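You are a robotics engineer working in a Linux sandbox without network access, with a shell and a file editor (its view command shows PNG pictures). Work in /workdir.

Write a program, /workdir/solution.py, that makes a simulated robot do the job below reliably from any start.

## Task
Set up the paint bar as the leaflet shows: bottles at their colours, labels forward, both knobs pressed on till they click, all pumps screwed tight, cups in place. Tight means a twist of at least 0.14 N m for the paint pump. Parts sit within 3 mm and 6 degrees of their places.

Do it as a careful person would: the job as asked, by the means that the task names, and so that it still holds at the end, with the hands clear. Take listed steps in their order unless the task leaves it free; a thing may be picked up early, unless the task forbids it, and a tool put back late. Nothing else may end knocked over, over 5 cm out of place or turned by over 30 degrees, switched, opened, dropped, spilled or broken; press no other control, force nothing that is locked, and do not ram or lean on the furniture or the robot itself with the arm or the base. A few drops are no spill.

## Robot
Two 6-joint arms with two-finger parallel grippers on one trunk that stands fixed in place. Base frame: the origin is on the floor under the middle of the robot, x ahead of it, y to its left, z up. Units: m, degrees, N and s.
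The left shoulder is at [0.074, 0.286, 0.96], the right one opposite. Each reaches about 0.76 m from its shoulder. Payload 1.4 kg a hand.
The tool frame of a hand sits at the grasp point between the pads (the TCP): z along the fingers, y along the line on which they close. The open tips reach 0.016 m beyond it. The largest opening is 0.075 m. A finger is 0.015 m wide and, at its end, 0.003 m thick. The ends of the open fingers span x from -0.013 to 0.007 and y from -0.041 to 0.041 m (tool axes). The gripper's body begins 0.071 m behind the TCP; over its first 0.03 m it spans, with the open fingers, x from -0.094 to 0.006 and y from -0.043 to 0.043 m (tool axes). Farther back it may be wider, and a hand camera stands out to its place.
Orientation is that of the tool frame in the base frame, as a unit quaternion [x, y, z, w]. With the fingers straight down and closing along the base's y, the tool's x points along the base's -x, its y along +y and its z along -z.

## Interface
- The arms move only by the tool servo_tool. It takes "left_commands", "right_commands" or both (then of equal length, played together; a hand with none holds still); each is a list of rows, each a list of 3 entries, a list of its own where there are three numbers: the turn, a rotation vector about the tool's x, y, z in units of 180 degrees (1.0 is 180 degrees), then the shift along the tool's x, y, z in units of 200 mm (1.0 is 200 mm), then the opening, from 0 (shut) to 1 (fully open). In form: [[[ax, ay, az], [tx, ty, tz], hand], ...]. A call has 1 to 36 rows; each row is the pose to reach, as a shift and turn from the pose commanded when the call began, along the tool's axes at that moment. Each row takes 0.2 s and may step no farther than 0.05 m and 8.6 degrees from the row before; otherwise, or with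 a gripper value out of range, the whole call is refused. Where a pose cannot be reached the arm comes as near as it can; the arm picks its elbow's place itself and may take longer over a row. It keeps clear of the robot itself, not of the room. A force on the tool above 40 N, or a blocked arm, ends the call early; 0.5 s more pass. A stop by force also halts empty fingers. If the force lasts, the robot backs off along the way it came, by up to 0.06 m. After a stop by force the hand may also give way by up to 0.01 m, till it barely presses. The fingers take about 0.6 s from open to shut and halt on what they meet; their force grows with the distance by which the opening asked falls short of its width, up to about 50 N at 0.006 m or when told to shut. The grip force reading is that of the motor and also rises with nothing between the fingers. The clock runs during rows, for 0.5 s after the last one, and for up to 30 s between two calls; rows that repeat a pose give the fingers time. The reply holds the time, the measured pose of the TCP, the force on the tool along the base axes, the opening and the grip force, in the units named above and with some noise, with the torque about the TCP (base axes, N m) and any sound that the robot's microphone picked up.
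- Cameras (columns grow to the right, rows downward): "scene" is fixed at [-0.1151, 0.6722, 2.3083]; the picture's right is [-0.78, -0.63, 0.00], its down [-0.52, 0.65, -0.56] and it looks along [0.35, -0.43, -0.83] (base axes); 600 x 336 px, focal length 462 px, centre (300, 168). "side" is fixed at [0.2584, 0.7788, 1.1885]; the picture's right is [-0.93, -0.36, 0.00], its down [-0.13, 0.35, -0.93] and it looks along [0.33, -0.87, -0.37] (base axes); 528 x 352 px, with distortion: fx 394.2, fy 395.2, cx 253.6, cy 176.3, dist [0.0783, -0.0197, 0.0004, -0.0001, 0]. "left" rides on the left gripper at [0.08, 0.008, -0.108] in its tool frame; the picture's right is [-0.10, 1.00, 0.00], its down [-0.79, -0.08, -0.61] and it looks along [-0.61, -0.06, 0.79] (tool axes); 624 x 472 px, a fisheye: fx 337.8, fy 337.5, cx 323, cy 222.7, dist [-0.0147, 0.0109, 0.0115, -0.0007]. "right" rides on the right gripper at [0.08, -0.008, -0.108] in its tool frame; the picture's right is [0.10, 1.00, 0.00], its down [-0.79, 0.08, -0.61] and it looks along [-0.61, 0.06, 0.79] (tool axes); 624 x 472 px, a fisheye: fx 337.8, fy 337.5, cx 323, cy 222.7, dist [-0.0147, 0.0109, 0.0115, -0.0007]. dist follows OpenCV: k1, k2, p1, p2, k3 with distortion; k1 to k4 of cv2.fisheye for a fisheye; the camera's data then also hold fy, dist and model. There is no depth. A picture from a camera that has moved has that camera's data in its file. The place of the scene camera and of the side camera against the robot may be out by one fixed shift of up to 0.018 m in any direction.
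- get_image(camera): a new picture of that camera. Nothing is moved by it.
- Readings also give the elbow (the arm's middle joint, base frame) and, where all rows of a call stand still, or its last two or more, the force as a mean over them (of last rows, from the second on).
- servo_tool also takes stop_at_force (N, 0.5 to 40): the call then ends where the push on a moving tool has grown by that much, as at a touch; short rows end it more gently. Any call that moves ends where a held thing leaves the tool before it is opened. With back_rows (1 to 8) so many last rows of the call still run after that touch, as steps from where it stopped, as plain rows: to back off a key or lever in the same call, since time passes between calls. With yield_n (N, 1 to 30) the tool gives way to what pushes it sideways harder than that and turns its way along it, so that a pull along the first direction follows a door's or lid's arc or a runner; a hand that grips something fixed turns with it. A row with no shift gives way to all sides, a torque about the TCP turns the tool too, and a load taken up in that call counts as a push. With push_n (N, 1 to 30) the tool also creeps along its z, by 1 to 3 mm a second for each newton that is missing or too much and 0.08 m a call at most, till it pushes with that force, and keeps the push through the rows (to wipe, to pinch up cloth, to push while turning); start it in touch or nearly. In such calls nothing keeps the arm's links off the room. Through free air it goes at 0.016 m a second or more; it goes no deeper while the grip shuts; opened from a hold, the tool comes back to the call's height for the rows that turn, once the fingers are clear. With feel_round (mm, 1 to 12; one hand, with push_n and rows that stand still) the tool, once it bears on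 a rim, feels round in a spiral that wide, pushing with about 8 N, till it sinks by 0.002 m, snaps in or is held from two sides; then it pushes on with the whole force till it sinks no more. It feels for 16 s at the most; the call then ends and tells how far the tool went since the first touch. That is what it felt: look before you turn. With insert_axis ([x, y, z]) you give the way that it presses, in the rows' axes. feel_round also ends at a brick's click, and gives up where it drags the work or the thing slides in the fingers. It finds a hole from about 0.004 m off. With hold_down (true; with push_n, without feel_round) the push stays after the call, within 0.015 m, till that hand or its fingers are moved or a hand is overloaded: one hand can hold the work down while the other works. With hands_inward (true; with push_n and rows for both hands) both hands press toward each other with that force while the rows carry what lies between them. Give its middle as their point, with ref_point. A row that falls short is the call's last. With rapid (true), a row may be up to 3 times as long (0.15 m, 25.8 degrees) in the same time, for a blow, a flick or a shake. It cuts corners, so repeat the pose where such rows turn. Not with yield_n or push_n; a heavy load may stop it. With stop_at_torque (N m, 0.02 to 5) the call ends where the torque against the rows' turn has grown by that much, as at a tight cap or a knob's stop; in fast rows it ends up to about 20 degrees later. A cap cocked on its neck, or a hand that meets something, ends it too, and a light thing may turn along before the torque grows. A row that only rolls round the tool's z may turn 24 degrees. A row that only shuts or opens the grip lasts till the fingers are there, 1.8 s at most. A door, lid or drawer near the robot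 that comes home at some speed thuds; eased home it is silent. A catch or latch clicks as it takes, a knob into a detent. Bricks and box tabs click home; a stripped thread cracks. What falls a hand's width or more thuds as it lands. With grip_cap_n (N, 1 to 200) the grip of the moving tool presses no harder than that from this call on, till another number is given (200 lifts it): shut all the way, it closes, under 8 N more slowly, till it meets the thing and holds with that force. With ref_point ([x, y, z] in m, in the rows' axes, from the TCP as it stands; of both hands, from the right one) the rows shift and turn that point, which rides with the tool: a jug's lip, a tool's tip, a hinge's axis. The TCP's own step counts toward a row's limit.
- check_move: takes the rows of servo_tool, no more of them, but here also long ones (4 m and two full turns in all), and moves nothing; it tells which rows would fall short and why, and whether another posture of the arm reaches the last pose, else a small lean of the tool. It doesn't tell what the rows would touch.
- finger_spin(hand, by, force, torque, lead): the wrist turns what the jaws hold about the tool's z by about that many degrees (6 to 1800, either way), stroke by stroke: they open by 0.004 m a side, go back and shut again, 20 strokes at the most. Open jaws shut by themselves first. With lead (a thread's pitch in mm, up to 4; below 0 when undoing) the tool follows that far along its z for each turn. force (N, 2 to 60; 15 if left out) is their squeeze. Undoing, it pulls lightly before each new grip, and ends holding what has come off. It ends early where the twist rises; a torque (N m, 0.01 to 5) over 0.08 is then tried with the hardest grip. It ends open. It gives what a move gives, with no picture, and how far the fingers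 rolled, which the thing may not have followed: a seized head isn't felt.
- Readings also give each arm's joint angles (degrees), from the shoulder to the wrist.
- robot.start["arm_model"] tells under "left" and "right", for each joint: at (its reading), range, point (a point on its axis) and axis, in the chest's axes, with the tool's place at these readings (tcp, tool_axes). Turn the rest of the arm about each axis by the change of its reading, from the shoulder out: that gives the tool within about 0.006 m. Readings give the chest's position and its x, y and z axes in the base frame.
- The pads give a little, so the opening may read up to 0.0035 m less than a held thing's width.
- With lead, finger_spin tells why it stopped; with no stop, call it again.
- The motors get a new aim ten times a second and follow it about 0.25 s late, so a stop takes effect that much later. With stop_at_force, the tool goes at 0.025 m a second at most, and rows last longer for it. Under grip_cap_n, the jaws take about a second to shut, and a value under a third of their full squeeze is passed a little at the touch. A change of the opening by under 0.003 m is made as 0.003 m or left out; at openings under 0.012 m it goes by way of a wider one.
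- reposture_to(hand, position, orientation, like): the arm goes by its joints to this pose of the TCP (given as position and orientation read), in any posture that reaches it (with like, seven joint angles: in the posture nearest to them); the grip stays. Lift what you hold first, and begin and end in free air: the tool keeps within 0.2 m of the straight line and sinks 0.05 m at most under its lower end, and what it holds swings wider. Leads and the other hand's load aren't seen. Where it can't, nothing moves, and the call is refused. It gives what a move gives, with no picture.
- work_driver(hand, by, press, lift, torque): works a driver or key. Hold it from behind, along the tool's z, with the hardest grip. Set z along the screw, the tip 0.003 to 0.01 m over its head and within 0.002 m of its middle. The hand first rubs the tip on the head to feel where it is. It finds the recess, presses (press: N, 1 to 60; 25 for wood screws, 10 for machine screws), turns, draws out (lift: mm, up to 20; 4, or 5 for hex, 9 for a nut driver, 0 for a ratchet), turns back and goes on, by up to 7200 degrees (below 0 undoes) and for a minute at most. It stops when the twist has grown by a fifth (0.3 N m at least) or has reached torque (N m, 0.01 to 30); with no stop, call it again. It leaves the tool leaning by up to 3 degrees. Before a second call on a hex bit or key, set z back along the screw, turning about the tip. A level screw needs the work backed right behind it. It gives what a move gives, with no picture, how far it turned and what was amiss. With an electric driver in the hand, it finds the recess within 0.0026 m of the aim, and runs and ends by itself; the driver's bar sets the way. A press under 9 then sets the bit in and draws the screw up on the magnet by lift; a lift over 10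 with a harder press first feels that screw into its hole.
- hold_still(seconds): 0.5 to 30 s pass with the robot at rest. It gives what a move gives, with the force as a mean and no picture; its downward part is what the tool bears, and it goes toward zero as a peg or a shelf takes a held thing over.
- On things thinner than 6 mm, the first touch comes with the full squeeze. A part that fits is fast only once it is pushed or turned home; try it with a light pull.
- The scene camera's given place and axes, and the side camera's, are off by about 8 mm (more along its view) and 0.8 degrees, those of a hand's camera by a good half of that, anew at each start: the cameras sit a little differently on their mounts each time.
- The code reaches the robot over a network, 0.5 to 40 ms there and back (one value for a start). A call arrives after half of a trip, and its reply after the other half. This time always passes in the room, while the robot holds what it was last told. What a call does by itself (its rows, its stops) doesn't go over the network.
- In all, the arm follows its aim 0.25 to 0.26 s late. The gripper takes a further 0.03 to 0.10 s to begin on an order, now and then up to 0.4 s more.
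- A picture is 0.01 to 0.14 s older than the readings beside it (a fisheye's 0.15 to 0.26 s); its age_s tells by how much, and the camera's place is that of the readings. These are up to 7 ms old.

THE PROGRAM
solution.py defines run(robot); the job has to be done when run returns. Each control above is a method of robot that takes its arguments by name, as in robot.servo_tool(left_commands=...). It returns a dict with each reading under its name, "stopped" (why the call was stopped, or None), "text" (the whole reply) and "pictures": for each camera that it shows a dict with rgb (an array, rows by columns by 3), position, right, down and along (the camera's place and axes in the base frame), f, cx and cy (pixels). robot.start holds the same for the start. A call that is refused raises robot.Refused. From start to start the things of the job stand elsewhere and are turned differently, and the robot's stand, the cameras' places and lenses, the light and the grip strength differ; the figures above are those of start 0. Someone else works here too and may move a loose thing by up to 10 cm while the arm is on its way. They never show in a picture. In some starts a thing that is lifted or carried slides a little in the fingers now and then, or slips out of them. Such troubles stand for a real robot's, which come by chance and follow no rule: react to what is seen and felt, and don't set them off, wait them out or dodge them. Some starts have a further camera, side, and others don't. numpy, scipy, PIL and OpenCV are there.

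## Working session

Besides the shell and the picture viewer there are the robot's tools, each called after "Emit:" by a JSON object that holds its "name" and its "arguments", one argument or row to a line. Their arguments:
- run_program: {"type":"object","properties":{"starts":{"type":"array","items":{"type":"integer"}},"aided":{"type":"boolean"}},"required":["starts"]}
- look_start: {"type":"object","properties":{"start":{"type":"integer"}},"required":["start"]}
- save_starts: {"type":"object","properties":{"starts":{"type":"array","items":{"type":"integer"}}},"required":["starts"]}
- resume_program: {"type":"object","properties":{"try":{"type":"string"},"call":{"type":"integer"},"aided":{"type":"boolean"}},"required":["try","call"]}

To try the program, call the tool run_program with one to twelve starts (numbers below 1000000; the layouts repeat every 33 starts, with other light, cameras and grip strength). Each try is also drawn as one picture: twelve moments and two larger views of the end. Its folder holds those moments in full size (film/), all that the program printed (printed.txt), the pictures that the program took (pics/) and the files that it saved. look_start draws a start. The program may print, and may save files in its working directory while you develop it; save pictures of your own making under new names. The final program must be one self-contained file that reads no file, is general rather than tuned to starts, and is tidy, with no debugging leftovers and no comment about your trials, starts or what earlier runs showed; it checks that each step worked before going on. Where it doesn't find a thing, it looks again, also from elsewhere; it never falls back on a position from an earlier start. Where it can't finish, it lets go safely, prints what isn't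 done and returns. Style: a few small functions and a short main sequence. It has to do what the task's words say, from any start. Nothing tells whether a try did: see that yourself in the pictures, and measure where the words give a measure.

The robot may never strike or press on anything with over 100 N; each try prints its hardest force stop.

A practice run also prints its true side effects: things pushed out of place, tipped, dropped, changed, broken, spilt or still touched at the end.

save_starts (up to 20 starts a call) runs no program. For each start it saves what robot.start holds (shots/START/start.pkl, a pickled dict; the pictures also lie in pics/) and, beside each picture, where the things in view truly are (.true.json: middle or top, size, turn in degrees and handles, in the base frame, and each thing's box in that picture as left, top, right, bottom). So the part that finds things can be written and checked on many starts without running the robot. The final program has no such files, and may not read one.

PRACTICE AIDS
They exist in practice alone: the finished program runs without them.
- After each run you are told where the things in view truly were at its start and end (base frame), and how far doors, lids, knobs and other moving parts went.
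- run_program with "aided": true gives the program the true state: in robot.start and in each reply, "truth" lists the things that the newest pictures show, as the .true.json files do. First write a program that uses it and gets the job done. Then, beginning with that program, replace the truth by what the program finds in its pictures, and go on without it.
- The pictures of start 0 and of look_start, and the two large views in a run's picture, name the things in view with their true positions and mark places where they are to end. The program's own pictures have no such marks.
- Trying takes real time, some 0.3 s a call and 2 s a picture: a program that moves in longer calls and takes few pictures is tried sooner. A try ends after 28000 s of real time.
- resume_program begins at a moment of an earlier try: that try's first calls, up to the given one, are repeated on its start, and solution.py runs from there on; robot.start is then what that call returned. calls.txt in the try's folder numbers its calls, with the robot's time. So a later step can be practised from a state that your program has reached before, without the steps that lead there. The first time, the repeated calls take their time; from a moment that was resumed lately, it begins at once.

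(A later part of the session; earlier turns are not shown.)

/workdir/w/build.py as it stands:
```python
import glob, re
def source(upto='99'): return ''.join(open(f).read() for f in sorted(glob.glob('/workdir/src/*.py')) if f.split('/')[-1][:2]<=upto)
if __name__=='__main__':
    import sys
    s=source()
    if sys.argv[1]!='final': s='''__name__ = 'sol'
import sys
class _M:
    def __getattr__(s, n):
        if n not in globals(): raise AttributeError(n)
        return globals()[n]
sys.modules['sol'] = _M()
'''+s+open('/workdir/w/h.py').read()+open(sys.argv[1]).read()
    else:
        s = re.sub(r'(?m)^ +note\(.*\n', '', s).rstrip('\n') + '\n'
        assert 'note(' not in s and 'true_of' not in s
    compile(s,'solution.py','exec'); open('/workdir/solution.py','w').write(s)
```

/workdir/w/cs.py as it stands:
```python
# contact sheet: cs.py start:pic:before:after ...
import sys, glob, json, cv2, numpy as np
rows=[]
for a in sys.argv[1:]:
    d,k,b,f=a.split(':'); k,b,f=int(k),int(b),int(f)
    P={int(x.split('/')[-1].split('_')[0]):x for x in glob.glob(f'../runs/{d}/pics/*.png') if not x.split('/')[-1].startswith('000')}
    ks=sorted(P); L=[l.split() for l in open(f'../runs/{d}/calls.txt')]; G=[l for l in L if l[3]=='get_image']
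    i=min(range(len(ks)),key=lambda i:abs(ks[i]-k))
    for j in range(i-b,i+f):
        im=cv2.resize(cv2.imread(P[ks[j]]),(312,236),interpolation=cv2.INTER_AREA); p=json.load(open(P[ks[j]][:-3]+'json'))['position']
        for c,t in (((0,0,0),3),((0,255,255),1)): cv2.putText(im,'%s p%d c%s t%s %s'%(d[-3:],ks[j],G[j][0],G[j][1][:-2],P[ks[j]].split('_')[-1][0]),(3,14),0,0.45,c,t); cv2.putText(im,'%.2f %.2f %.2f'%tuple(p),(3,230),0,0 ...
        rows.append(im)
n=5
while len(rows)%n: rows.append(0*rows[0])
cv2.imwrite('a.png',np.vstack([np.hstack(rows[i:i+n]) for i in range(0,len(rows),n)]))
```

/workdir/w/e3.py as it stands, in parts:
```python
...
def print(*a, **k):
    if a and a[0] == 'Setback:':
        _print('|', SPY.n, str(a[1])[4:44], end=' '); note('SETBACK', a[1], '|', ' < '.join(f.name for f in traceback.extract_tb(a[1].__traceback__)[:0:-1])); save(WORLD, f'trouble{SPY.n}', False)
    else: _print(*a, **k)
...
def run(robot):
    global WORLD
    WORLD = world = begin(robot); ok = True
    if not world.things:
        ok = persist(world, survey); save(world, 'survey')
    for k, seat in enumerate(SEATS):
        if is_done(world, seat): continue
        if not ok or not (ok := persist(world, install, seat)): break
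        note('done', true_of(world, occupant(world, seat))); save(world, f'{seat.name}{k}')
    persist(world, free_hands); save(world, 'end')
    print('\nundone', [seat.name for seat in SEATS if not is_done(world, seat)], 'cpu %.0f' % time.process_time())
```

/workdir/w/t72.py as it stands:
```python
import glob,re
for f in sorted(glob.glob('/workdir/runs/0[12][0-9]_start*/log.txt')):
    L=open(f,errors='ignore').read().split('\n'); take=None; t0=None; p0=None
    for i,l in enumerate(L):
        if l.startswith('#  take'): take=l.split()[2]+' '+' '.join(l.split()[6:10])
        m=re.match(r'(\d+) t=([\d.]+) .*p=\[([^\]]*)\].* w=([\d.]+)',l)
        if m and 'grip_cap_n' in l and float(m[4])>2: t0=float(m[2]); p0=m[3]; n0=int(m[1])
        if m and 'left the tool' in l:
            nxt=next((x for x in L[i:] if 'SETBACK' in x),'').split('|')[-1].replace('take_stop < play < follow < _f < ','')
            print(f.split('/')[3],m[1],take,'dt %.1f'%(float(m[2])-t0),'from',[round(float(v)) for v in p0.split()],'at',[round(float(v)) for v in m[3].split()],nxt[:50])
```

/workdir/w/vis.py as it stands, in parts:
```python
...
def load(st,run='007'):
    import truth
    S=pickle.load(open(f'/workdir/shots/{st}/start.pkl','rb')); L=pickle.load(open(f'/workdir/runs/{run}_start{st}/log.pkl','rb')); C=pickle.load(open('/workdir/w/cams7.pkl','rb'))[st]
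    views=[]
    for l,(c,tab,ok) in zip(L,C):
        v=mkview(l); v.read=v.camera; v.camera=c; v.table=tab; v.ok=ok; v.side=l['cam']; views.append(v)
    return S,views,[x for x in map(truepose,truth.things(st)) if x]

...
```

View /workdir/w/a.png

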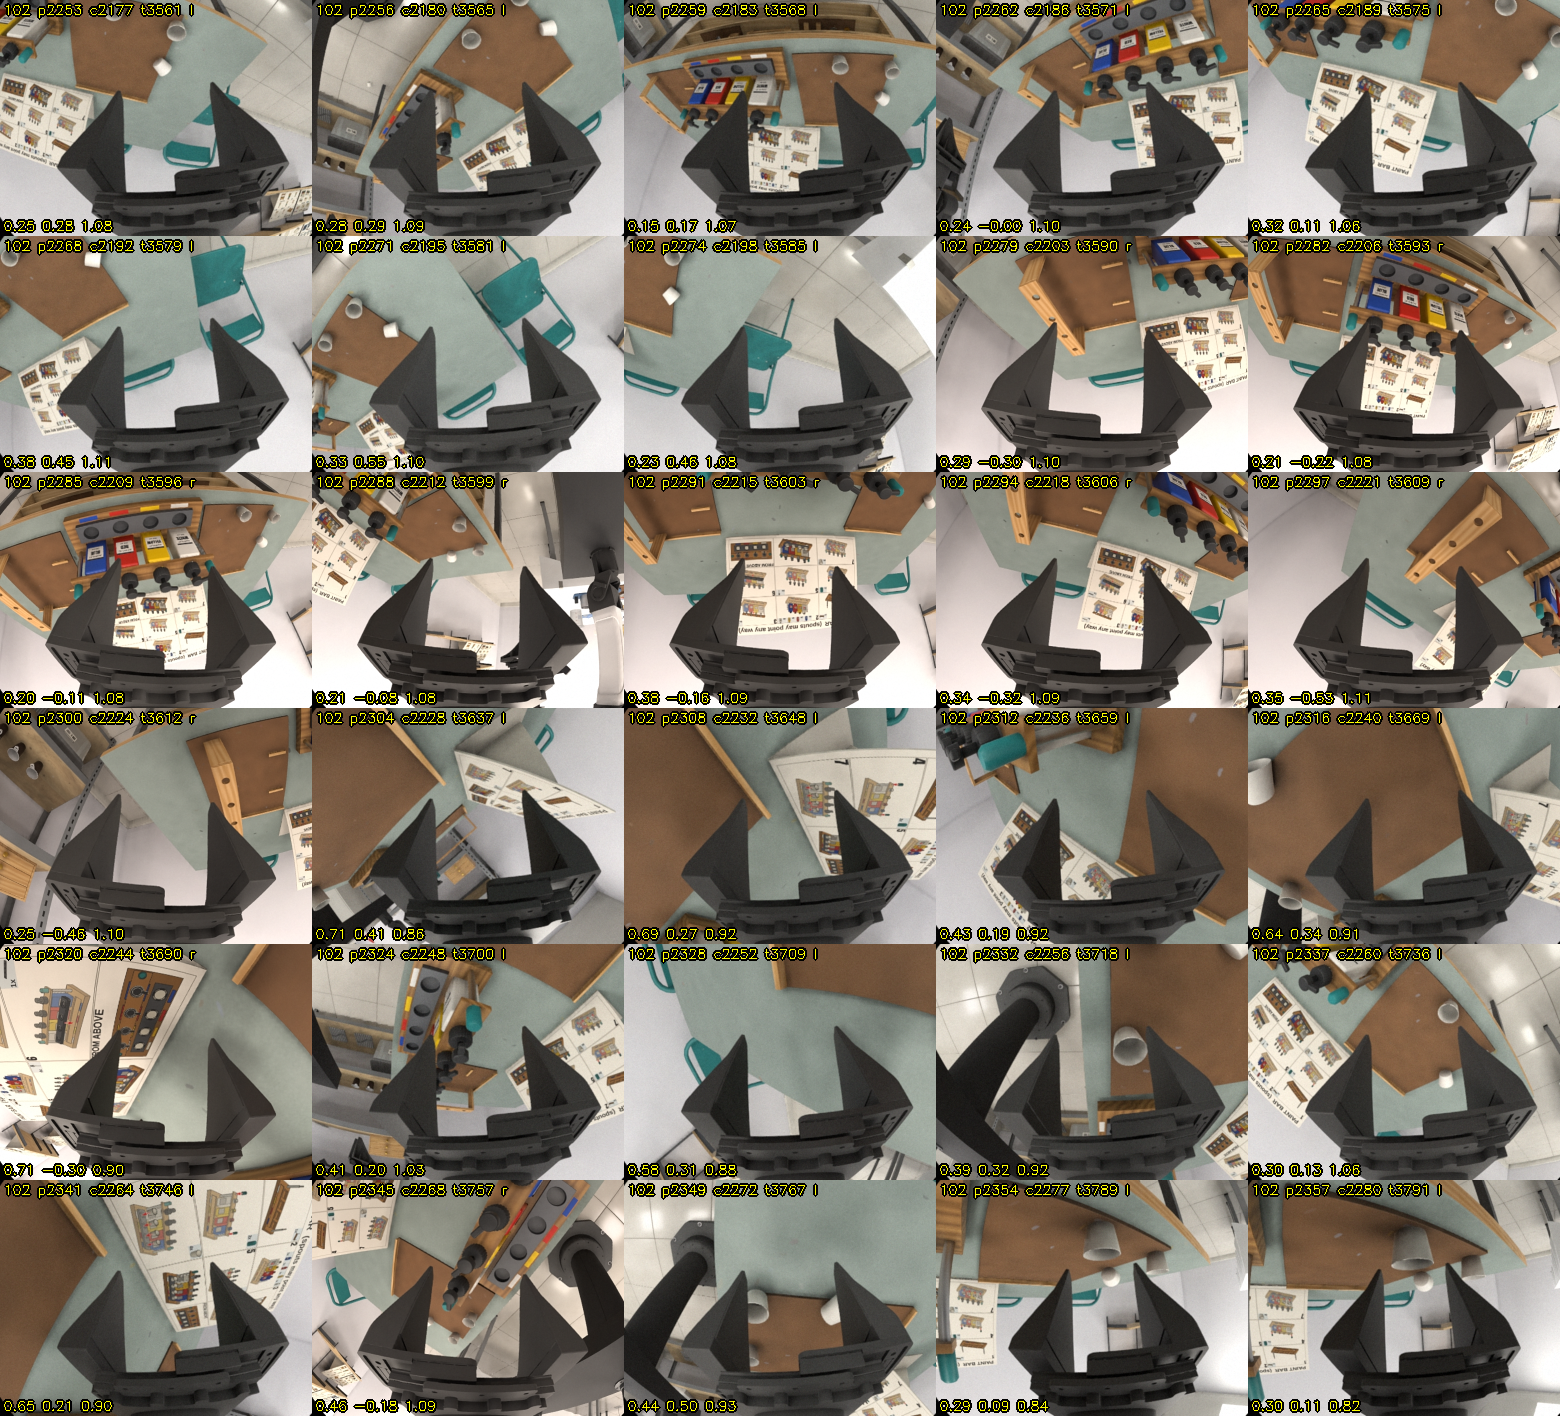

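```bash
cd /workdir/w; python cs.py 027_start103:754:12:1 027_start103:813:6:1 027_start103:981:14:1; python t72.py | grep -v "^02[34]" | grep -v "twist_on" | cut -c1-170
```

```text
018_start10 428 red tilt 30 w 22 dt 1.5 from [471, 459, 877] at [479, 461, 920]  glide < take < take < fetch < install
018_start2 1686 rail tilt 45 w 32 dt 6.7 from [414, 138, 768] at [442, 122, 1024]  travel < insert < install
018_start3 127 white tilt 60 w 22 dt 1.7 from [669, 213, 869] at [675, 211, 915]  glide < take < take < fetch < install
018_start3 1894 rail tilt 30 w 6 dt 5.9 from [480, -185, 927] at [355, -435, 1025]  travel < park < free_hands
018_start6 88 white tilt 45 w 22 dt 1.6 from [704, 207, 880] at [712, 206, 926]  glide < take < take < fetch < install
018_start6 160 white tilt 45 w 22 dt 1.4 from [706, 208, 876] at [719, 206, 944]  glide < take < take < fetch < install
018_start6 1273 pump tilt 52 w 33 dt 20.0 from [429, -54, 894] at [416, -29, 893]  turn_once < screw_on < install
018_start8 1415 rail tilt 30 w 6 dt 3.7 from [513, 381, 764] at [534, 329, 840]  travel < insert < install
020_start15 85 white tilt 30 w 22 dt 1.5 from [575, 224, 873] at [578, 224, 908]  glide < take < take < fetch < install
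020_start15 1712 pump tilt 42 w 33 dt 14.8 from [432, -176, 896] at [451, -181, 894]  turn_once < screw_on < install
020_start15 1780 pump tilt 42 w 33 dt 8.5 from [428, -180, 889] at [447, -190, 889]  turn_once < screw_on < install
020_start16 775 pump tilt 30 w 33 dt 15.5 from [441, -20, 897] at [448, 9, 893]  turn_once < screw_on < install
020_start18 467 knob tilt 0 w 18 dt 4.8 from [313, -331, 763] at [308, -204, 792]  travel < set_down < fetch < install
021_start22 1228 cup tilt 45 w 38 dt 4.7 from [460, 232, 776] at [389, 113, 887]  travel < insert < install
021_start24 137 yellow tilt 30 w 22 dt 1.5 from [529, 270, 878] at [540, 269, 924]  glide < take < take < fetch < install
021_start25 1310 cup tilt 45 w 38 dt 3.2 from [458, 409, 784] at [460, 409, 814]  glide < take < take < fetch < install
021_start25 1311 cup tilt 45 w 38 dt 3.6 from [458, 409, 784] at [460, 410, 814]  take_stop < play < pause < snap < snap < look < _
021_start26 1078 pump tilt 11 w 33 dt 13.2 from [427, -113, 894] at [447, -99, 891]  glide < turn_once < screw_on < install
022_start31 141 yellow tilt 30 w 22 dt 6.5 from [517, 276, 878] at [537, -7, 935]  travel < insert < install
025_start76 295 red tilt 30 w 22 dt 10.9 from [470, 452, 875] at [504, -49, 938]  travel < insert < install
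025_start83 787 pump tilt 40 w 33 dt 16.1 from [429, -11, 900] at [445, 18, 902]  glide < turn_once < screw_on < install
025_start94 196 yellow tilt 30 w 22 dt 2.0 from [552, 262, 872] at [553, 262, 902]  take_stop < play < pause < snap < snap < look < _
025_start95 1226 pump tilt 50 w 33 dt 19.9 from [436, -180, 893] at [444, -198, 891]  glide < turn_once < screw_on < install
```

View /workdir/w/a.png

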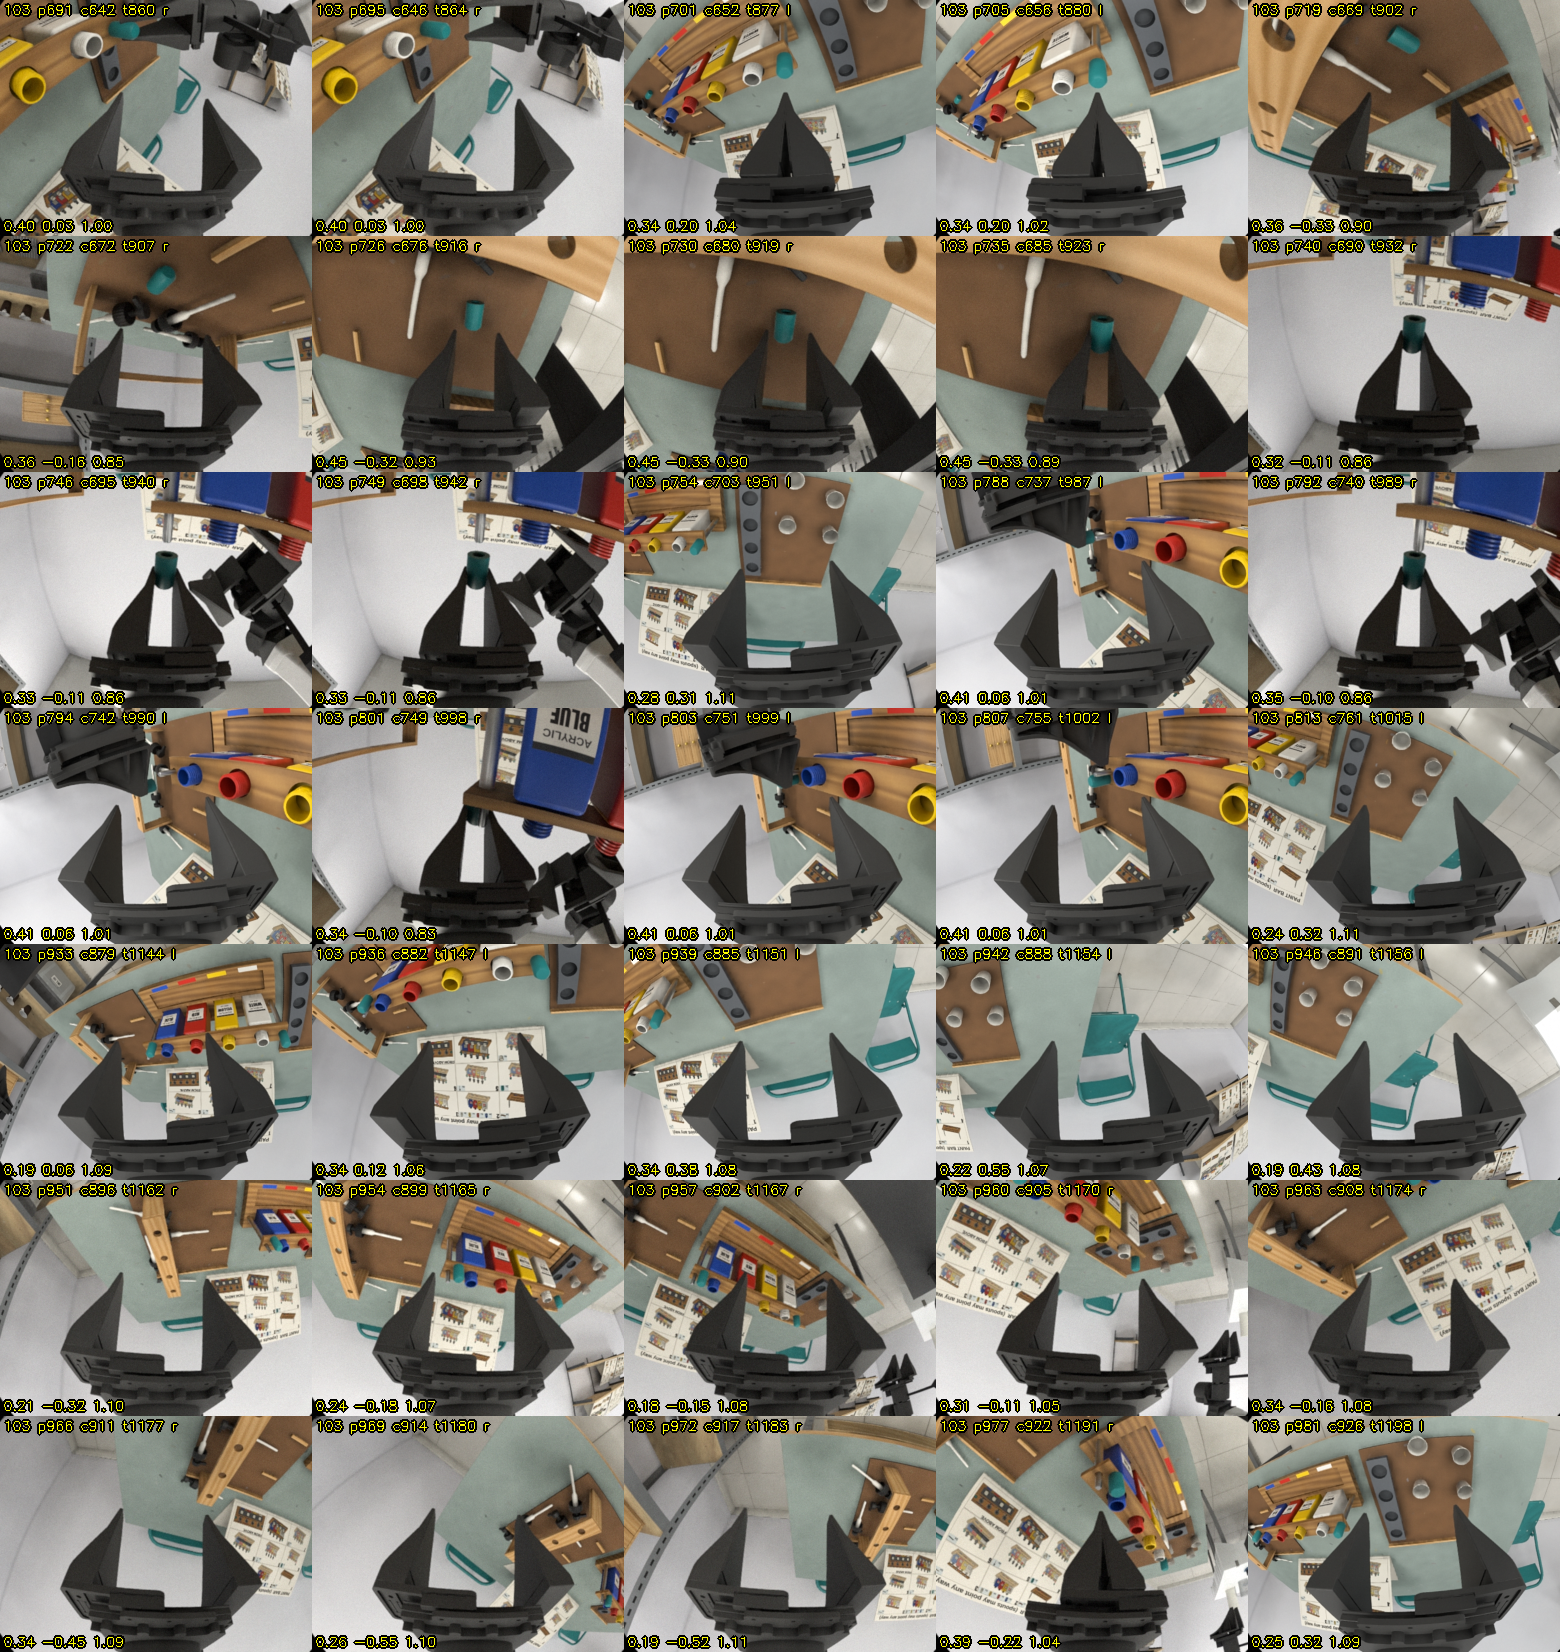

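```bash
cd /workdir/w; python - <<'EOF'
import glob,cv2,numpy as np,json
d='../runs/027_start103/pics/'
P={int(x.split('/')[-1].split('_')[0]):x for x in glob.glob(d+'*.png')}
for k in sorted(P):
    if 807<k and json.load(open(P[k][:-3]+'json'))['position'][2]<1.06: print(k,P[k].split('_')[-1],json.load(open(P[k][:-3]+'json'))['position'],end='; ')
ks=[746,807,865,977]
ks=[min(P,key=lambda j:abs(j-k)) for k in ks]
ims=[cv2.imread(P[k]) for k in ks]
cv2.imwrite('a.png',np.vstack([np.hstack(ims[:2]),np.hstack(ims[2:])]))
EOF
sed -n 686,704p ../runs/027_start103/calls.txt | tr '\n' ';'; cat ../src/60_world.py
```

```text
865 right.png [0.3703, -0.2135, 0.9799]; 870 right.png [0.3335, -0.0256, 0.9201]; 873 right.png [0.3338, -0.0531, 0.9054]; 879 right.png [0.3384, -0.0801, 0.9047]; 883 right.png [0.3203, -0.0886, 0.9398]; 888 right.png [0.3223, -0.0887, 0.9357]; 890 left.png [0.4129, 0.1061, 1.0473]; 893 right.png [0.3138, -0.0879, 0.934]; 895 left.png [0.4129, 0.1061, 1.0473]; 899 right.png [0.3091, -0.0699, 0.9414]; 901 left.png [0.4129, 0.106, 1.0474]; 908 right.png [0.3103, -0.0713, 0.9114]; 910 left.png [0.413, 0.1059, 1.0474]; 914 left.png [0.413, 0.1059, 1.0474]; 919 right.png [0.3563, -0.183, 1.0383]; 936 left.png [0.3385, 0.1206, 1.0574]; 960 right.png [0.309, -0.1118, 1.0542]; 977 right.png [0.3929, -0.2204, 1.0378]; 1034 right.png [0.3197, -0.0838, 1.0166]; 1091 right.png [0.3752, -0.2097, 1.0377]; 1148 right.png [0.317, -0.1348, 1.0137]; 1164 left.png [0.2927, 0.1237, 1.0556]; 1191 right.png [0.3715, -0.2158, 1.0554]; 1205 right.png [0.351, -0.174, 1.0373]; 1244 right.png [0.3199, -0.054, 1.0538]; 1262 right.png [0.377, -0.2094, 1.0411]; 686 928.5 s servo_tool;687 930.2 s servo_tool;688 931.3 s servo_tool;689 932.0 s servo_tool;690 932.0 s get_image;691 933.3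 s servo_tool;692 938.9 s servo_tool;693 939.8 s servo_tool;694 940.5 s servo_tool;695 940.5 s get_image;696 941.5 s servo_tool;697 942.2 s servo_tool;698 942.2 s get_image;699 943.3 s servo_tool;700 948.8 s servo_tool;701 950.9 s servo_tool;702 951.6 s servo_tool;703 951.6 s get_image;704 954.4 s servo_tool;# ---------------------------------------------------------------- the world as the robot knows it

class Thing(Frame):
    def __init__(self, belief, name, T, cov):
        super().__init__(belief, None, T, cov)
        self.name, self.kind, self.shape = name, KINDS[name], KINDS[name].shape
        self.signs, self.missed, self.lost = np.zeros(len(SIGNS[name][0]) if name in SIGNS else 1), False, False
        self.fast = False

    @property
    def middle(self):
        return apply(self.pose, self.shape.centre)

    def play(self, slip):
        """The doubt that comes of a slip by so many millimetres: any way in a hand, else on its floor."""
        half, axes = self.shape.half, np.kron(np.eye(2), self.pose[:3, :3])
        if isinstance(self.parent, Joints) or self.name in ("knob", "pump") or self.name in PARTS and lean(self.pose) > 0.5:
            return axes @ spread(slip * np.minimum(0.04 / np.sqrt(half @ half - half ** 2), 1), slip) @ axes.T
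        return spread(slip * min(0.04 / norm(half), 1) * np.array([0.1, 0.1, 1]), slip * np.array([1, 1, 0.1]))

    def proved_by(self, found):
        """Less proof is asked of a thing that is felt between the fingers."""
        proof = self.kind.proof * (0.8 if isinstance(self.parent, Joints) else 1)
        return found.count and found.support > proof + 0.5 / np.sqrt(found.count)

    def read_signs(self, view, others):
        """Gathers signs of which way round it lies."""
        if self.name in SIGNS:
            ways, signs = SIGNS[self.name]
            self.signs = self.signs + signs(view, self.pose @ ways, others)

    @property
    def doubtful_faces(self):
        """While it is not clear which way round it lies: the sides from which that can be seen."""
        if self.name not in SIGNS:
            return np.zeros((0, 3))
        likely = SIGNS[self.name][0][self.signs > self.signs.max() - 0.5]
        return (self.pose @ likely)[:, :3, :3] @ FACES[self.name] if np.ptp(likely, axis=0).max() > 0.9 else np.zeros((0, 3))

    def trust(self, most):
        """Lets the signs gathered so far count this much at most."""
        self.signs = self.signs * most / max(self.signs.max(), most)

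    def orient(self):
        """Takes the likeliest way round."""
        if best := np.argmax(self.signs):
            self.local, self.signs = self.local @ SIGNS[self.name][0][best], np.roll(self.signs, -best)


class World:
    def __init__(self, robot):
        self.belief, self.known, self.edge, self.rng = Belief(), [], 0.2, np.random.default_rng(0)
        self.base, self.surveys, self.setbacks, self.leads, self.tried = None, 0, 0, [], []
        self.arms = [Arm(robot, self.belief, side) for side in SIDES]
        for arm in self.arms:
            self.gauge_fingers(arm.snap(robot.start["pictures"][arm.side]))

    @property
    def things(self):
        """The things whose places are known."""
        return [each for each in self.known if not each.lost and not (each.parent and each.parent is self.base and self.base.lost)]

    def riders(self, name):
        """The shapes that go along with a thing of this kind, and their poses on it."""
        return [(each.shape, each.local) for each in self.known if name == "base" and each.parent and each.parent is self.base]

    def named(self, *names):
        return [thing for thing in self.things if thing.name in names]

    def other(self, arm):
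        return self.arms[arm is self.arms[0]]

    def solids(self, *without):
        """Shapes and poses of the things and arms."""
        return [(each.shape, each.pose) for each in self.things if each not in without] + [
            (Balls(*arm.balls()), np.eye(4)) for arm in self.arms if arm not in without]

    def obstacles(self, *without):
        """While a tall thing may stand anywhere, the table counts as being as high as that."""
        top = TABLE if len(self.named("base", *COLOURS)) == 5 else 0.9
        return self.solids(*without) + [(TRUNK, np.eye(4)), (TABLE_TOP, at(self.edge, 0, top))]

    def floor(self, points):
        """The height of the tray or table under the points."""
        trays = [(abs(apply(inv(tray.pose), points)[..., :2]) < TRAY.half[:2]).all(-1) for tray in self.named("left tray", "right tray")]
        return np.where(np.any(trays, 0), TRAY_TOP, TABLE)

    def snap(self, arm):
        view = arm.snap()
        view.screens = self.solids(arm, *self.things)
        return view

    def gauge_fingers(self, view):
        """Learns from a view where the fingers are against the camera."""
        arm = view.arm
        view.camera, free, view.free = arm.camera.pose, view.free, np.ones_like(view.free)
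        slope = arm.joints.slope(arm.pose[:3, 3]) - arm.camera.slope(arm.pose[:3, 3])
        doubt = self.belief.doubt(slope) + spread(0.05, 0.2)
        self.belief.absorb(slope, doubt, fit(view, Fingers(arm.width), arm.pose, doubt))
        view.free = free

    def match(self, view, thing, slips=(0,)):
        """Fits a thing to a view, and corrects all that is believed if it is there.
        With slips, it is tried whether it fits better for having moved by about so many millimetres."""
        eye = view.arm.camera
        view.camera = eye.pose
        slope = thing.slope(thing.pose[:3, 3]) - eye.slope(thing.pose[:3, 3])
        depth = np.r_[0, 0, 0, thing.middle - eye.pose[:3, 3]] * 0.00025 / np.median(thing.shape.half)
        doubt = self.belief.doubt(slope) + spread(0.04, 0.15) + np.outer(depth, depth)
        others = view.screens + self.solids(thing, *self.arms)
        fits = [fit(view, thing.shape, thing.pose, doubt + thing.play(slip), others) for slip in slips]
        best = np.argmax([each.support - (0.04 + 0.2 / np.sqrt(each.count + 1) + 2 / (each.count + 1)) * rank for rank, each in enumerate(fits)])
        if thing.proved_by(fits[best]):
            thing.loosen(thing.play(slips[best]))
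            self.belief.absorb(slope, doubt + thing.play(slips[best]), fits[best])
            view.camera = eye.pose
            thing.read_signs(view, others)
        return fits[best]

    def ground(self, thing):
        """Takes it that a thing which seems to sink into the floor, or to float just over it, rests on it."""
        for _ in range(2):
            points = apply(thing.pose, thing.shape.skin)
            heights = points[:, 2] - self.floor(points)
            if heights.min() < 0.002:
                slope, weights = thing.slope(points[heights.argmin()]), np.eye(6)[5] / 0.0005 ** 2
                self.belief.absorb(slope, self.belief.doubt(slope), Fit(None, np.diag(weights), -weights * heights.min(), 1, 1))

    def look(self, arm, *things):
        """Takes a picture and fits these things to it, then the other parts near by. Gives those that it proves."""
        view, near = self.snap(arm), arm.camera.pose[:3, 3]
        others = [each for each in self.named(*PARTS) if each not in things and norm(each.middle - near) < (0.3 if each.parent else 0.4)]
        proved = []
        for thing in (*things, *others):
            found = self.match(view, thing, (0,) if thing not in things else (0, 2) if thing.parent is self.base else (0, 3, 10))
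            if thing.proved_by(found):
                proved.append(thing)
            if found.count > 25:
                thing.missed = found.support < 0.6 * thing.kind.proof
        return proved

    def recall(self, views, things=()):
        """Goes through earlier views again, with what has been learnt since. Gives the fits."""
        fits = []
        for view in views:
            joints = view.arm.joints
            now = joints.q, joints.lag
            joints.stand_at(view.q, view.lag)
            fits += [self.match(view, thing, (0, 3)) for thing in things]
            view.camera, eye = view.arm.camera.pose, view.arm.camera.pose[:3, 3]
            view.doubt = self.belief.doubt(view.arm.camera.slope(eye) - sum(base.slope(eye) for base in self.named("base")))
            joints.stand_at(*now)
        return fits

    def best_views(self, views, shape, T, others, count):
        """The views that show most of a shape, nearness counted in."""
        points = apply(T, shape.skin[::1 + len(shape.skin) // 24])
        worths = [view.sees(points, view.screens + others).mean() / norm(view.camera[:3, 3] - points.mean(0)) ** 2 for view in views]
        return [views[k] for k in np.argsort(worths)[:-count - 1:-1] if worths[k] > 1]

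    def weigh(self, views, name, T):
        """Refines a hunch in the views that show it best. Gives the evidence for it, its pose and doubt."""
        kind, others, evidence = KINDS[name], self.solids(*self.arms), 0.0
        shift, turn, tilt = 6 + 60 * norm(kind.shape.half), 3 + 0.2 / norm(kind.shape.half), slant(name, T)
        if name in COLOURS and not perched(name, T):
            T = shifted(T, UP * (self.floor(T[:3, 3]) - apply(T, kind.shape.skin)[:, 2].min()))
        trial = Thing(Belief(), name, T, spread((tilt, tilt, turn), (shift, shift, min(4, 2 * tilt + 0.2))))
        for rank, view in enumerate(self.best_views(views, kind.shape, T, others, 4)):
            lever = np.eye(6)
            lever[3:, :3] = np.cross(np.eye(3), T[:3, 3] - view.camera[:3, 3]).T
            doubt = trial.belief.cov + lever @ view.doubt @ lever.T + spread(0.1, 0.5)
            riders = [(shape, trial.pose @ local) for shape, local in self.riders(name)]
            found = fit(view, kind.shape, trial.pose, doubt, view.screens + others + riders)
            if trial.proved_by(found):
                trial.belief.absorb(np.eye(6), doubt, found)
            evidence += (found.support - kind.proof) * np.sqrt(found.count)
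            if rank and evidence < 0:
                break
        return evidence, trial.pose, trial.belief.cov

    def lost(self, name):
        return [each for each in self.known if each.name == name and each.lost]

    def guesses(self, views, name, spots, count):
        """Poses to try for a missing thing. One that was lost may still be there, or have fallen over or onto something."""
        kind, lost = KINDS[name], self.lost(name)
        groups = [(rests, spots) for rests in kind.rests + kind.fallen * bool(lost)]
        if lost and name in PARTS:
            near = spots[cdist(spots, [each.middle[:2] for each in lost]).min(1) < 0.16]
            groups += [(shifted(rests, UP * height), near) for rests, _ in groups for height in PERCHES]
        return [each.pose for each in lost] + [T for group in groups for T in hunches(views, name, *group, count, self.riders(name))]

    def verdicts(self, views, name, guesses):
        """The guesses weighed, the best first, but for those that run into known things."""
        shape = KINDS[name].shape
        weighed = [self.weigh(views, name, T) for T in guesses if self.vacant(shape, T, 0.008)]
        return sorted((each for each in weighed if self.vacant(shape, each[1], 0.004)), key=lambda each: -each[0])

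    def search(self, views, name, area):
        """Adds the things of a kind that the views show within the area (x0, x1, y0, y1) and that are not known yet.
        If one is still missing, the best guesses and some blind spots are kept as leads."""
        kind, known = KINDS[name], -1
        while known < (known := len(self.named(name))) < kind.number:
            spots = np.stack(grid(np.arange(*area[:2], 0.005), np.arange(*area[2:], 0.005)), 1)
            for twin in self.named(name):
                spots = spots[norm(spots - twin.pose[:2, 3], axis=1) > 0.022]
            for view in views if self.surveys else ():
                view.explain([(LIP if "tray" in each.name else each.shape, each.pose) for each in self.things if each is not self.base])
            verdicts = self.verdicts(views, name, self.guesses(views, name, spots, 3 + 2 * (kind.number - known)))
            if self.lost(name) and name in TOPPLING:
                end_for_end = pose(rot(0, np.pi), UP * kind.shape.solids[0].z1)
                verdicts += self.verdicts(views, name, [T @ end_for_end for _, T, _ in verdicts[:3]])
                verdicts.sort(key=lambda each: -each[0])
            for evidence, T, cov in verdicts:
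                if len(self.named(name)) < kind.number and evidence > max(1.5, 0.7 * verdicts[0][0]) and self.vacant(kind.shape, T, 0.004):
                    self.adopt(views, name, T, 4 * cov)
            if known == len(self.named(name)) and name in PARTS:
                self.leads += [apply(T, kind.shape.skin) for _, T, _ in verdicts[:2]] + self.blind_spots(views, name, 2)

    def blind_spots(self, views, name, count):
        """Patches that the views show poorly, near where a thing of this kind was lost or is laid out."""
        lost, others = self.lost(name), self.solids(*self.arms)
        home = lost[0].middle if lost else (0.55, self.base.pose[1, 3] + np.mean(KINDS[name].sides))
        points = np.c_[self.rng.normal((np.clip(home[0], 0.35, 0.65), home[1]), 0.1, (120, 2)), np.full(120, TRAY_TOP + 0.012)]
        points = points[(points[:, 0] > self.edge) & (points[:, 0] < 0.76) & (clearance(others, points) > 0.003)]
        worths = sum(view.sees(points, view.screens + others) / norm(view.camera[:3, 3] - points, axis=1) ** 4 for view in views)
        worst = distinct(pose(p=points), -worths, count, 0.15, 1)
        return [points[norm(points - points[k], axis=1) < 0.05] for k in worst]

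    def adopt(self, views, name, T, cov):
        """Believes in a new thing, or in a lost one at its new place."""
        if not self.lost(name):
            self.known.append(Thing(self.belief, name, T, cov))
            self.known[-1].lost = True
        thing = min(self.lost(name), key=lambda each: norm(each.pose[:3, 3] - T[:3, 3]))
        thing.put(None, T, cov)
        thing.signs, thing.missed, thing.lost = 0 * thing.signs, False, False
        self.base = self.base or thing
        self.recall(self.best_views(views, thing.shape, T, self.solids(thing, *self.arms), 7), [thing])
        thing.orient()
        if name in PARTS:
            self.ground(thing)
        thing.lost = not self.vacant(thing.shape, thing.pose, 0.006, thing)

    def verify(self, views, thing):
        """Gives a thing up for lost if views that should show it do not."""
        fits = self.recall(self.best_views(views, thing.shape, thing.pose, self.solids(thing, *self.arms), 4), [thing])
        thing.missed = False
        thing.lost = sum(each.count for each in fits) > 40 and sum((each.support - 0.8 * thing.kind.proof) * each.count for each in fits) < 0

    def vacant(self, shape, T, depth, itself=None):
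        """Whether a shape would stand free of the known things, but for this depth."""
        cores = apply(T, np.array([np.r_[s.middle, (s.z0 + s.z1) / 2] for s in shape.solids]))
        points = np.r_[apply(T, shape.skin), cores]
        return all(thing.shape.distance(apply(inv(thing.pose), points)).min() > -depth
                   for thing in self.things if "tray" not in thing.name and thing.name != "rack" and itself not in (thing, thing.parent or thing))

    def find_all(self, views):
        """Checks what is known against a survey's views, and seeks what is missing.
        The base comes first, for it tells where the cameras truly were."""
        self.leads = []
        for view in views:
            view.table = np.median(view.arm.tables, 0)
        self.recall(views)
        central = sorted(views, key=lambda view: norm(view.pixels(np.array([0.5, 0.0, TABLE])) - (320, 100)))
        for thing in self.named("base"):
            self.verify(views, thing)
        for view in central:
            self.search([view], "base", (0.25, 0.8, -0.4, 0.5))
        if not self.named("base"):
            raise Trouble("the base is not to be seen")
        self.recall(central, [self.base])
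        self.recall(views)
        for thing in self.named(*PARTS, "rack"):
            if not thing.parent:
                self.verify(views, thing)
        if not self.surveys:
            xs = np.arange(0.1, 0.5, 0.004)
            shares = agreement(views, np.stack(grid(xs, np.linspace(-0.5, 0.5, 60), [TABLE]), 1), PAINT["table"]).reshape(len(xs), -1).mean(1)
            self.edge = xs[np.argmax(shares > shares.max() / 2)]
        for name, kind in KINDS.items():
            if len(self.named(name)) < kind.number:
                self.recall(views)
                sides = (-0.7, 0.7) if self.surveys and name in PARTS else kind.sides
                self.search(views, name, (self.edge, 0.85, *self.base.pose[1, 3] + np.array(sides)))
        for rack in self.lost("rack"):  # Its last place is still best kept clear of.
            rack.lost = False
        self.surveys += 1
```

View /workdir/w/a.png

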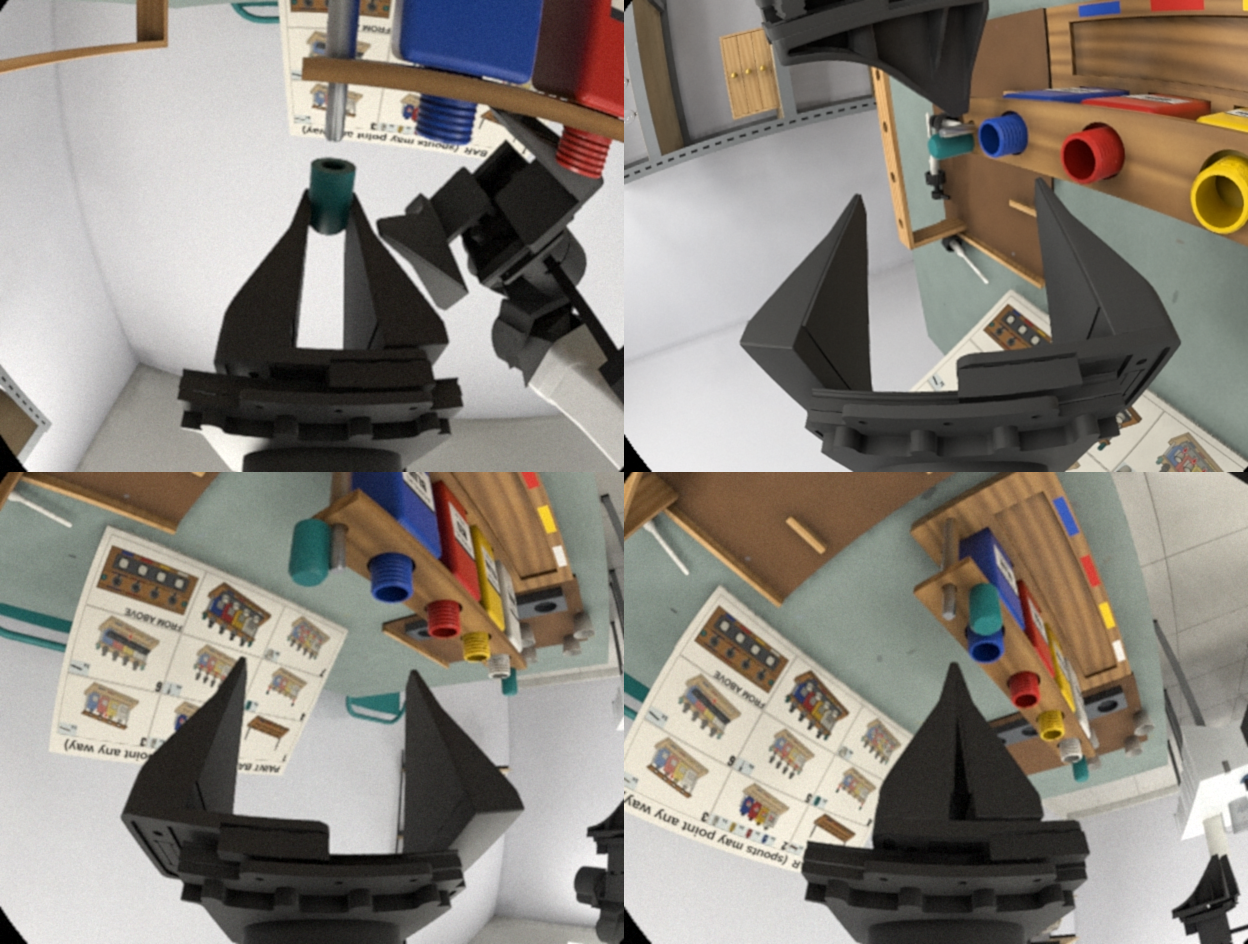

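```bash
cd /workdir/w; sed 's/for k, seat in enumerate(SEATS):/for k, seat in enumerate(SEATS[:7]):/' e3.py > e6.py; cd ..; python w/build.py w/e6.py; cat src/68_seats.py src/25_kinds.py
```

```text
# Where each thing belongs on the base: its poses there, the mouths that it passes on its way in, the highest first,
# and how far over its place it may be let go. A square thing is hooked in by a corner, and drawn aside with a force (N).
# A mouth tells how far over its place the thing is there, the point that enters first (from the thing's origin, in the
# base's axes), and the play.
Seat = namedtuple("Seat", "name poses mouths proud draw", defaults=[0.0042, 0.0])
Mouth = namedtuple("Mouth", "rim foot play", defaults=[0.0015])
STATION_XS, POST_XS, BACK_Y, FRONT_Y = (np.array(mm) / 1e3 for mm in (STATIONS, POSTS, BACK_ROW, FRONT_ROW))
SEATS = (
    *[Seat(colour, at([x], BACK_Y, 0.008), [Mouth(0.016, (0.024, -0.024, 0))], 0.0053, 1.0) for colour, x in zip(COLOURS, STATION_XS)],
    Seat("plate", at(0, BACK_Y, 0.1175) @ turns(2), [Mouth(0.0335, (0, 0, 0))], 0.011),
    *[Seat("knob", at(x, BACK_Y, 0.1415) @ turns(36), [Mouth(0.024, (0, 0, -0.0145))], 0.008) for x in POST_XS],
    *[Seat("pump", at(x, BACK_Y, 0.1447) @ turns(36), [Mouth(0.107, (0, 0, -0.1075), 0.004), Mouth(0.0085, (0, 0, -0.009))]) for x in STATION_XS],
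    Seat("rail", at(0, FRONT_Y, 0.018) @ turns(2), [Mouth(0.006, (0.13, -0.023, 0))], draw=2.5),
    *[Seat("cup", at(x, FRONT_Y, 0.023) @ turns(12), [Mouth(0.011, (0, 0, 0))], 0.009) for x in STATION_XS[::-1]],
)
PARTS = {seat.name for seat in SEATS}


def turns(count, span=360):
    return at(yaw=rad(span) * np.arange(count) / count)


def lying(z, lean=90):
    return pose(rot(1, rad(lean)), (0, 0, z))


# A kind of thing: how many there are, groups of poses in which it may rest (but for x and y), a point that
# shows a telling paint, how many places to try, the edge support that proves it, how far it may lean
# (degrees), how far to the left of the base it is laid out, its weight (N), and how it may lie after a fall.
Kind = namedtuple("Kind", "shape number rests key seeds proof lean sides weight fallen", defaults=[0.0, []])
TABLE, TRAY_TOP = 0.74, 0.746
STANDING = at(z=0.743)
TOPPLING = (*COLOURS, "cup")
PERCHES = (0.012, 0.024, 0.038, 0.12, 0.14)
LEFT, RIGHT, MIDDLE = (0.0, 0.62), (-0.62, -0.08), (-0.25, 0.25)
KINDS = {
    "base": Kind(BASE, 1, [turns(72) @ at(z=TABLE)], ((33, -59, 24), "red"), 250, 0.4, 0.05, MIDDLE, 6.0),
    "left tray": Kind(TRAY, 1, [turns(1) @ at(z=TABLE)], ((0, 0, 6), "tray"), 2000, 0.2, 0.05, (0.15, 0.5)),
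    "right tray": Kind(TRAY, 1, [turns(1) @ at(z=TABLE)], ((0, 0, 6), "tray"), 2000, 0.2, 0.05, (-0.5, -0.15)),
    "rack": Kind(RACK, 1, [turns(36, 180) @ at(z=TRAY_TOP)], ((0, 0, 105), "wood"), 1200, 0.33, 0.2, RIGHT),
    **{colour: Kind(BOTTLES[colour], 1, [turns(6, 90) @ STANDING], ((0, 0, 80), colour), 1500 if colour == "white" else 200, 0.3, 0.5, LEFT,
                    2.7, [turns(24) @ lying(TABLE + 0.026 * np.sin(rad(lean)), lean) for lean in (90, 65, 45, 25)]) for colour in COLOURS[::-1]},
    "plate": Kind(PLATE, 1, [turns(36, 180) @ at(z=0.753)], ((0, 0, 8), "wood"), 1500, 0.35, 1, RIGHT, 0.5, [turns(36, 180) @ STANDING]),
    "rail": Kind(RAIL, 1, [turns(36, 180) @ STANDING], ((0, 0, 16), "slate"), 900, 0.35, 1.5, (-0.15, 0.6), 1.0),
    "leaflet": Kind(LEAFLET, 1, [turns(1) @ lying(TABLE, -65)], ((10, 0, 0), "white"), 2000, 0.2, 4, MIDDLE),
    "cup": Kind(CUP, 4, [turns(1) @ STANDING], ((0, 0, 20), "cup"), 3000, 0.4, 3, LEFT,
                0.0, [turns(12) @ lying(0.758, 82), turns(1) @ lying(0.775, 180)]),
    "knob": Kind(KNOB, 2, [turns(9, 180) @ lying(0.754), turns(1) @ at(z=0.76)], ((0, 0, 0), "teal"), 150, 0.5, 2, RIGHT),
    "pump": Kind(PUMP, 4, [turns(36) @ lying(0.76), turns(1) @ at(z=0.86), turns(6) @ lying(0.856, 15)], ((0, 0, 0), "black"), 500, 0.33, 5, RIGHT,
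                 0.25, [turns(24) @ lying(z, lean) for z, lean in ((0.76, 110), (0.77, 135), (0.78, 70), (0.81, 50), (0.83, 30))]),
}
```

Emit:
{"name": "run_program", "arguments": {
  "starts": [103,102],
  "aided": true
}}

```text
start 103: the program ran to its end; ended at 758 s after 560 calls; force stops 0; side effects: none; picture: runs/028_start103/film.png
truly, at the start (base frame, m): paint bar base middle [0.576, 0.02, 0.816], turned -88.0 degrees; white paint bottle middle [0.625, 0.325, 0.814], turned -85.0 degrees; portion cup middle [0.48, 0.424, 0.762], turned -151.0 degrees; yellow paint bottle middle [0.535, 0.325, 0.814], turned -94.0 degrees; portion cup middle [0.466, 0.322, 0.762], turned 21.0 degrees; red paint bottle middle [0.723, 0.358, 0.808], turned 98.0 degrees; portion cup middle [0.39, 0.413, 0.762], turned -90.0 degrees; blue paint bottle middle [0.563, 0.442, 0.814], turned -42.0 degrees; portion cup middle [0.361, 0.326, 0.762], turned 119.0 degrees; neck plate middle [0.511, -0.198, 0.758], turned 0.0 degrees; cup rail middle [0.51, 0.237, 0.754], turned 0.0 degrees; paint pump middle [0.404, -0.391, 0.761], turned 148.0 degrees; paint pump middle [0.497, -0.307, 0.761], turned -3.0 degrees; paint pump middle [0.548, -0.392, 0.761], turned 91.0 degrees; paint pump middle [0.713, -0.345, 0.755], turned -17.0 degrees; post knob middle [0.387, -0.247, 0.755], turned -119.0 degrees
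truly, at the end (base frame, m): paint bar base middle [0.425, 0.016, 0.816], turned -90.0 degrees; white paint bottle middle [0.457, 0.114, 0.816], turned -91.0 degrees; portion cup middle [0.48, 0.424, 0.762], turned -151.0 degrees; yellow paint bottle middle [0.456, 0.048, 0.816], turned -90.0 degrees; portion cup middle [0.466, 0.322, 0.762], turned 21.0 degrees; red paint bottle middle [0.456, -0.018, 0.816], turned -90.0 degrees; portion cup middle [0.39, 0.413, 0.762], turned -90.0 degrees; blue paint bottle middle [0.455, -0.083, 0.816], turned -91.0 degrees; portion cup middle [0.361, 0.326, 0.762], turned 119.0 degrees; neck plate middle [0.457, 0.016, 0.861], turned 90.0 degrees; cup rail middle [0.51, 0.237, 0.754], turned 0.0 degrees; paint pump middle [0.404, -0.391, 0.761], turned 148.0 degrees; paint pump middle [0.497, -0.307, 0.761], turned -3.0 degrees; paint pump middle [0.548, -0.392, 0.761], turned 91.0 degrees; paint pump middle [0.713, -0.345, 0.755], turned -17.0 degrees; post knob middle [0.457, 0.158, 0.881], turned 69.0 degrees
su66 wh138 ye179 | 227 base is not where it was re286 bl333 pl378 kn463 kn559 en560 
undone ['pump', 'pump', 'pump', 'pump', 'rail', 'cup', 'cup', 'cup', 'cup'] cpu 60

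start 102: the program ran to its end; ended at 922 s after 671 calls; force stops 0; side effects: none; picture: runs/028_start102/film.png
truly, at the start (base frame, m): paint bar base middle [0.556, -0.137, 0.816], turned -176.0 degrees; white paint bottle middle [0.67, 0.212, 0.814], turned 130.0 degrees; portion cup middle [0.497, 0.31, 0.762], turned -88.0 degrees; yellow paint bottle middle [0.576, 0.225, 0.814], turned -92.0 degrees; portion cup middle [0.485, 0.228, 0.762], turned 127.0 degrees; red paint bottle middle [0.773, 0.232, 0.808], turned -7.0 degrees; portion cup middle [0.42, 0.338, 0.762], turned 63.0 degrees; blue paint bottle middle [0.572, 0.295, 0.814], turned -113.0 degrees; portion cup middle [0.415, 0.207, 0.762], turned -39.0 degrees; neck plate middle [0.561, -0.298, 0.758], turned 0.0 degrees; cup rail middle [0.512, 0.068, 0.752], turned -14.0 degrees; paint pump middle [0.427, -0.427, 0.761], turned -178.0 degrees; paint pump middle [0.55, -0.529, 0.749], turned -79.0 degrees; paint pump middle [0.662, -0.486, 0.761], turned -178.0 degrees; paint pump middle [0.742, -0.423, 0.757], turned 4.0 degrees; post knob middle [0.477, -0.391, 0.755], turned -133.0 degrees
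truly, at the end (base frame, m): paint bar base middle [0.454, -0.08, 0.816], turned -90.0 degrees; white paint bottle middle [0.484, 0.019, 0.816], turned -89.0 degrees; portion cup middle [0.497, 0.31, 0.762], turned -88.0 degrees; yellow paint bottle middle [0.485, -0.047, 0.816], turned -91.0 degrees; portion cup middle [0.485, 0.228, 0.762], turned 127.0 degrees; red paint bottle middle [0.485, -0.113, 0.816], turned -91.0 degrees; portion cup middle [0.42, 0.338, 0.762], turned 63.0 degrees; blue paint bottle middle [0.486, -0.179, 0.816], turned -90.0 degrees; portion cup middle [0.415, 0.207, 0.762], turned -39.0 degrees; neck plate middle [0.485, -0.08, 0.861], turned 90.0 degrees; cup rail middle [0.553, 0.144, 0.754], turned 0.0 degrees; paint pump middle [0.427, -0.427, 0.761], turned -178.0 degrees; paint pump middle [0.55, -0.529, 0.749], turned -79.0 degrees; paint pump middle [0.662, -0.486, 0.761], turned -178.0 degrees; paint pump middle [0.742, -0.423, 0.757], turned 4.0 degrees; post knob middle [0.486, -0.223, 0.881], turned -123.0 degrees
su50 wh191 ye236 re309 bl359 pl404 kn521 kn670 en671 
undone ['pump', 'pump', 'pump', 'pump', 'rail', 'cup', 'cup', 'cup', 'cup'] cpu 77
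```

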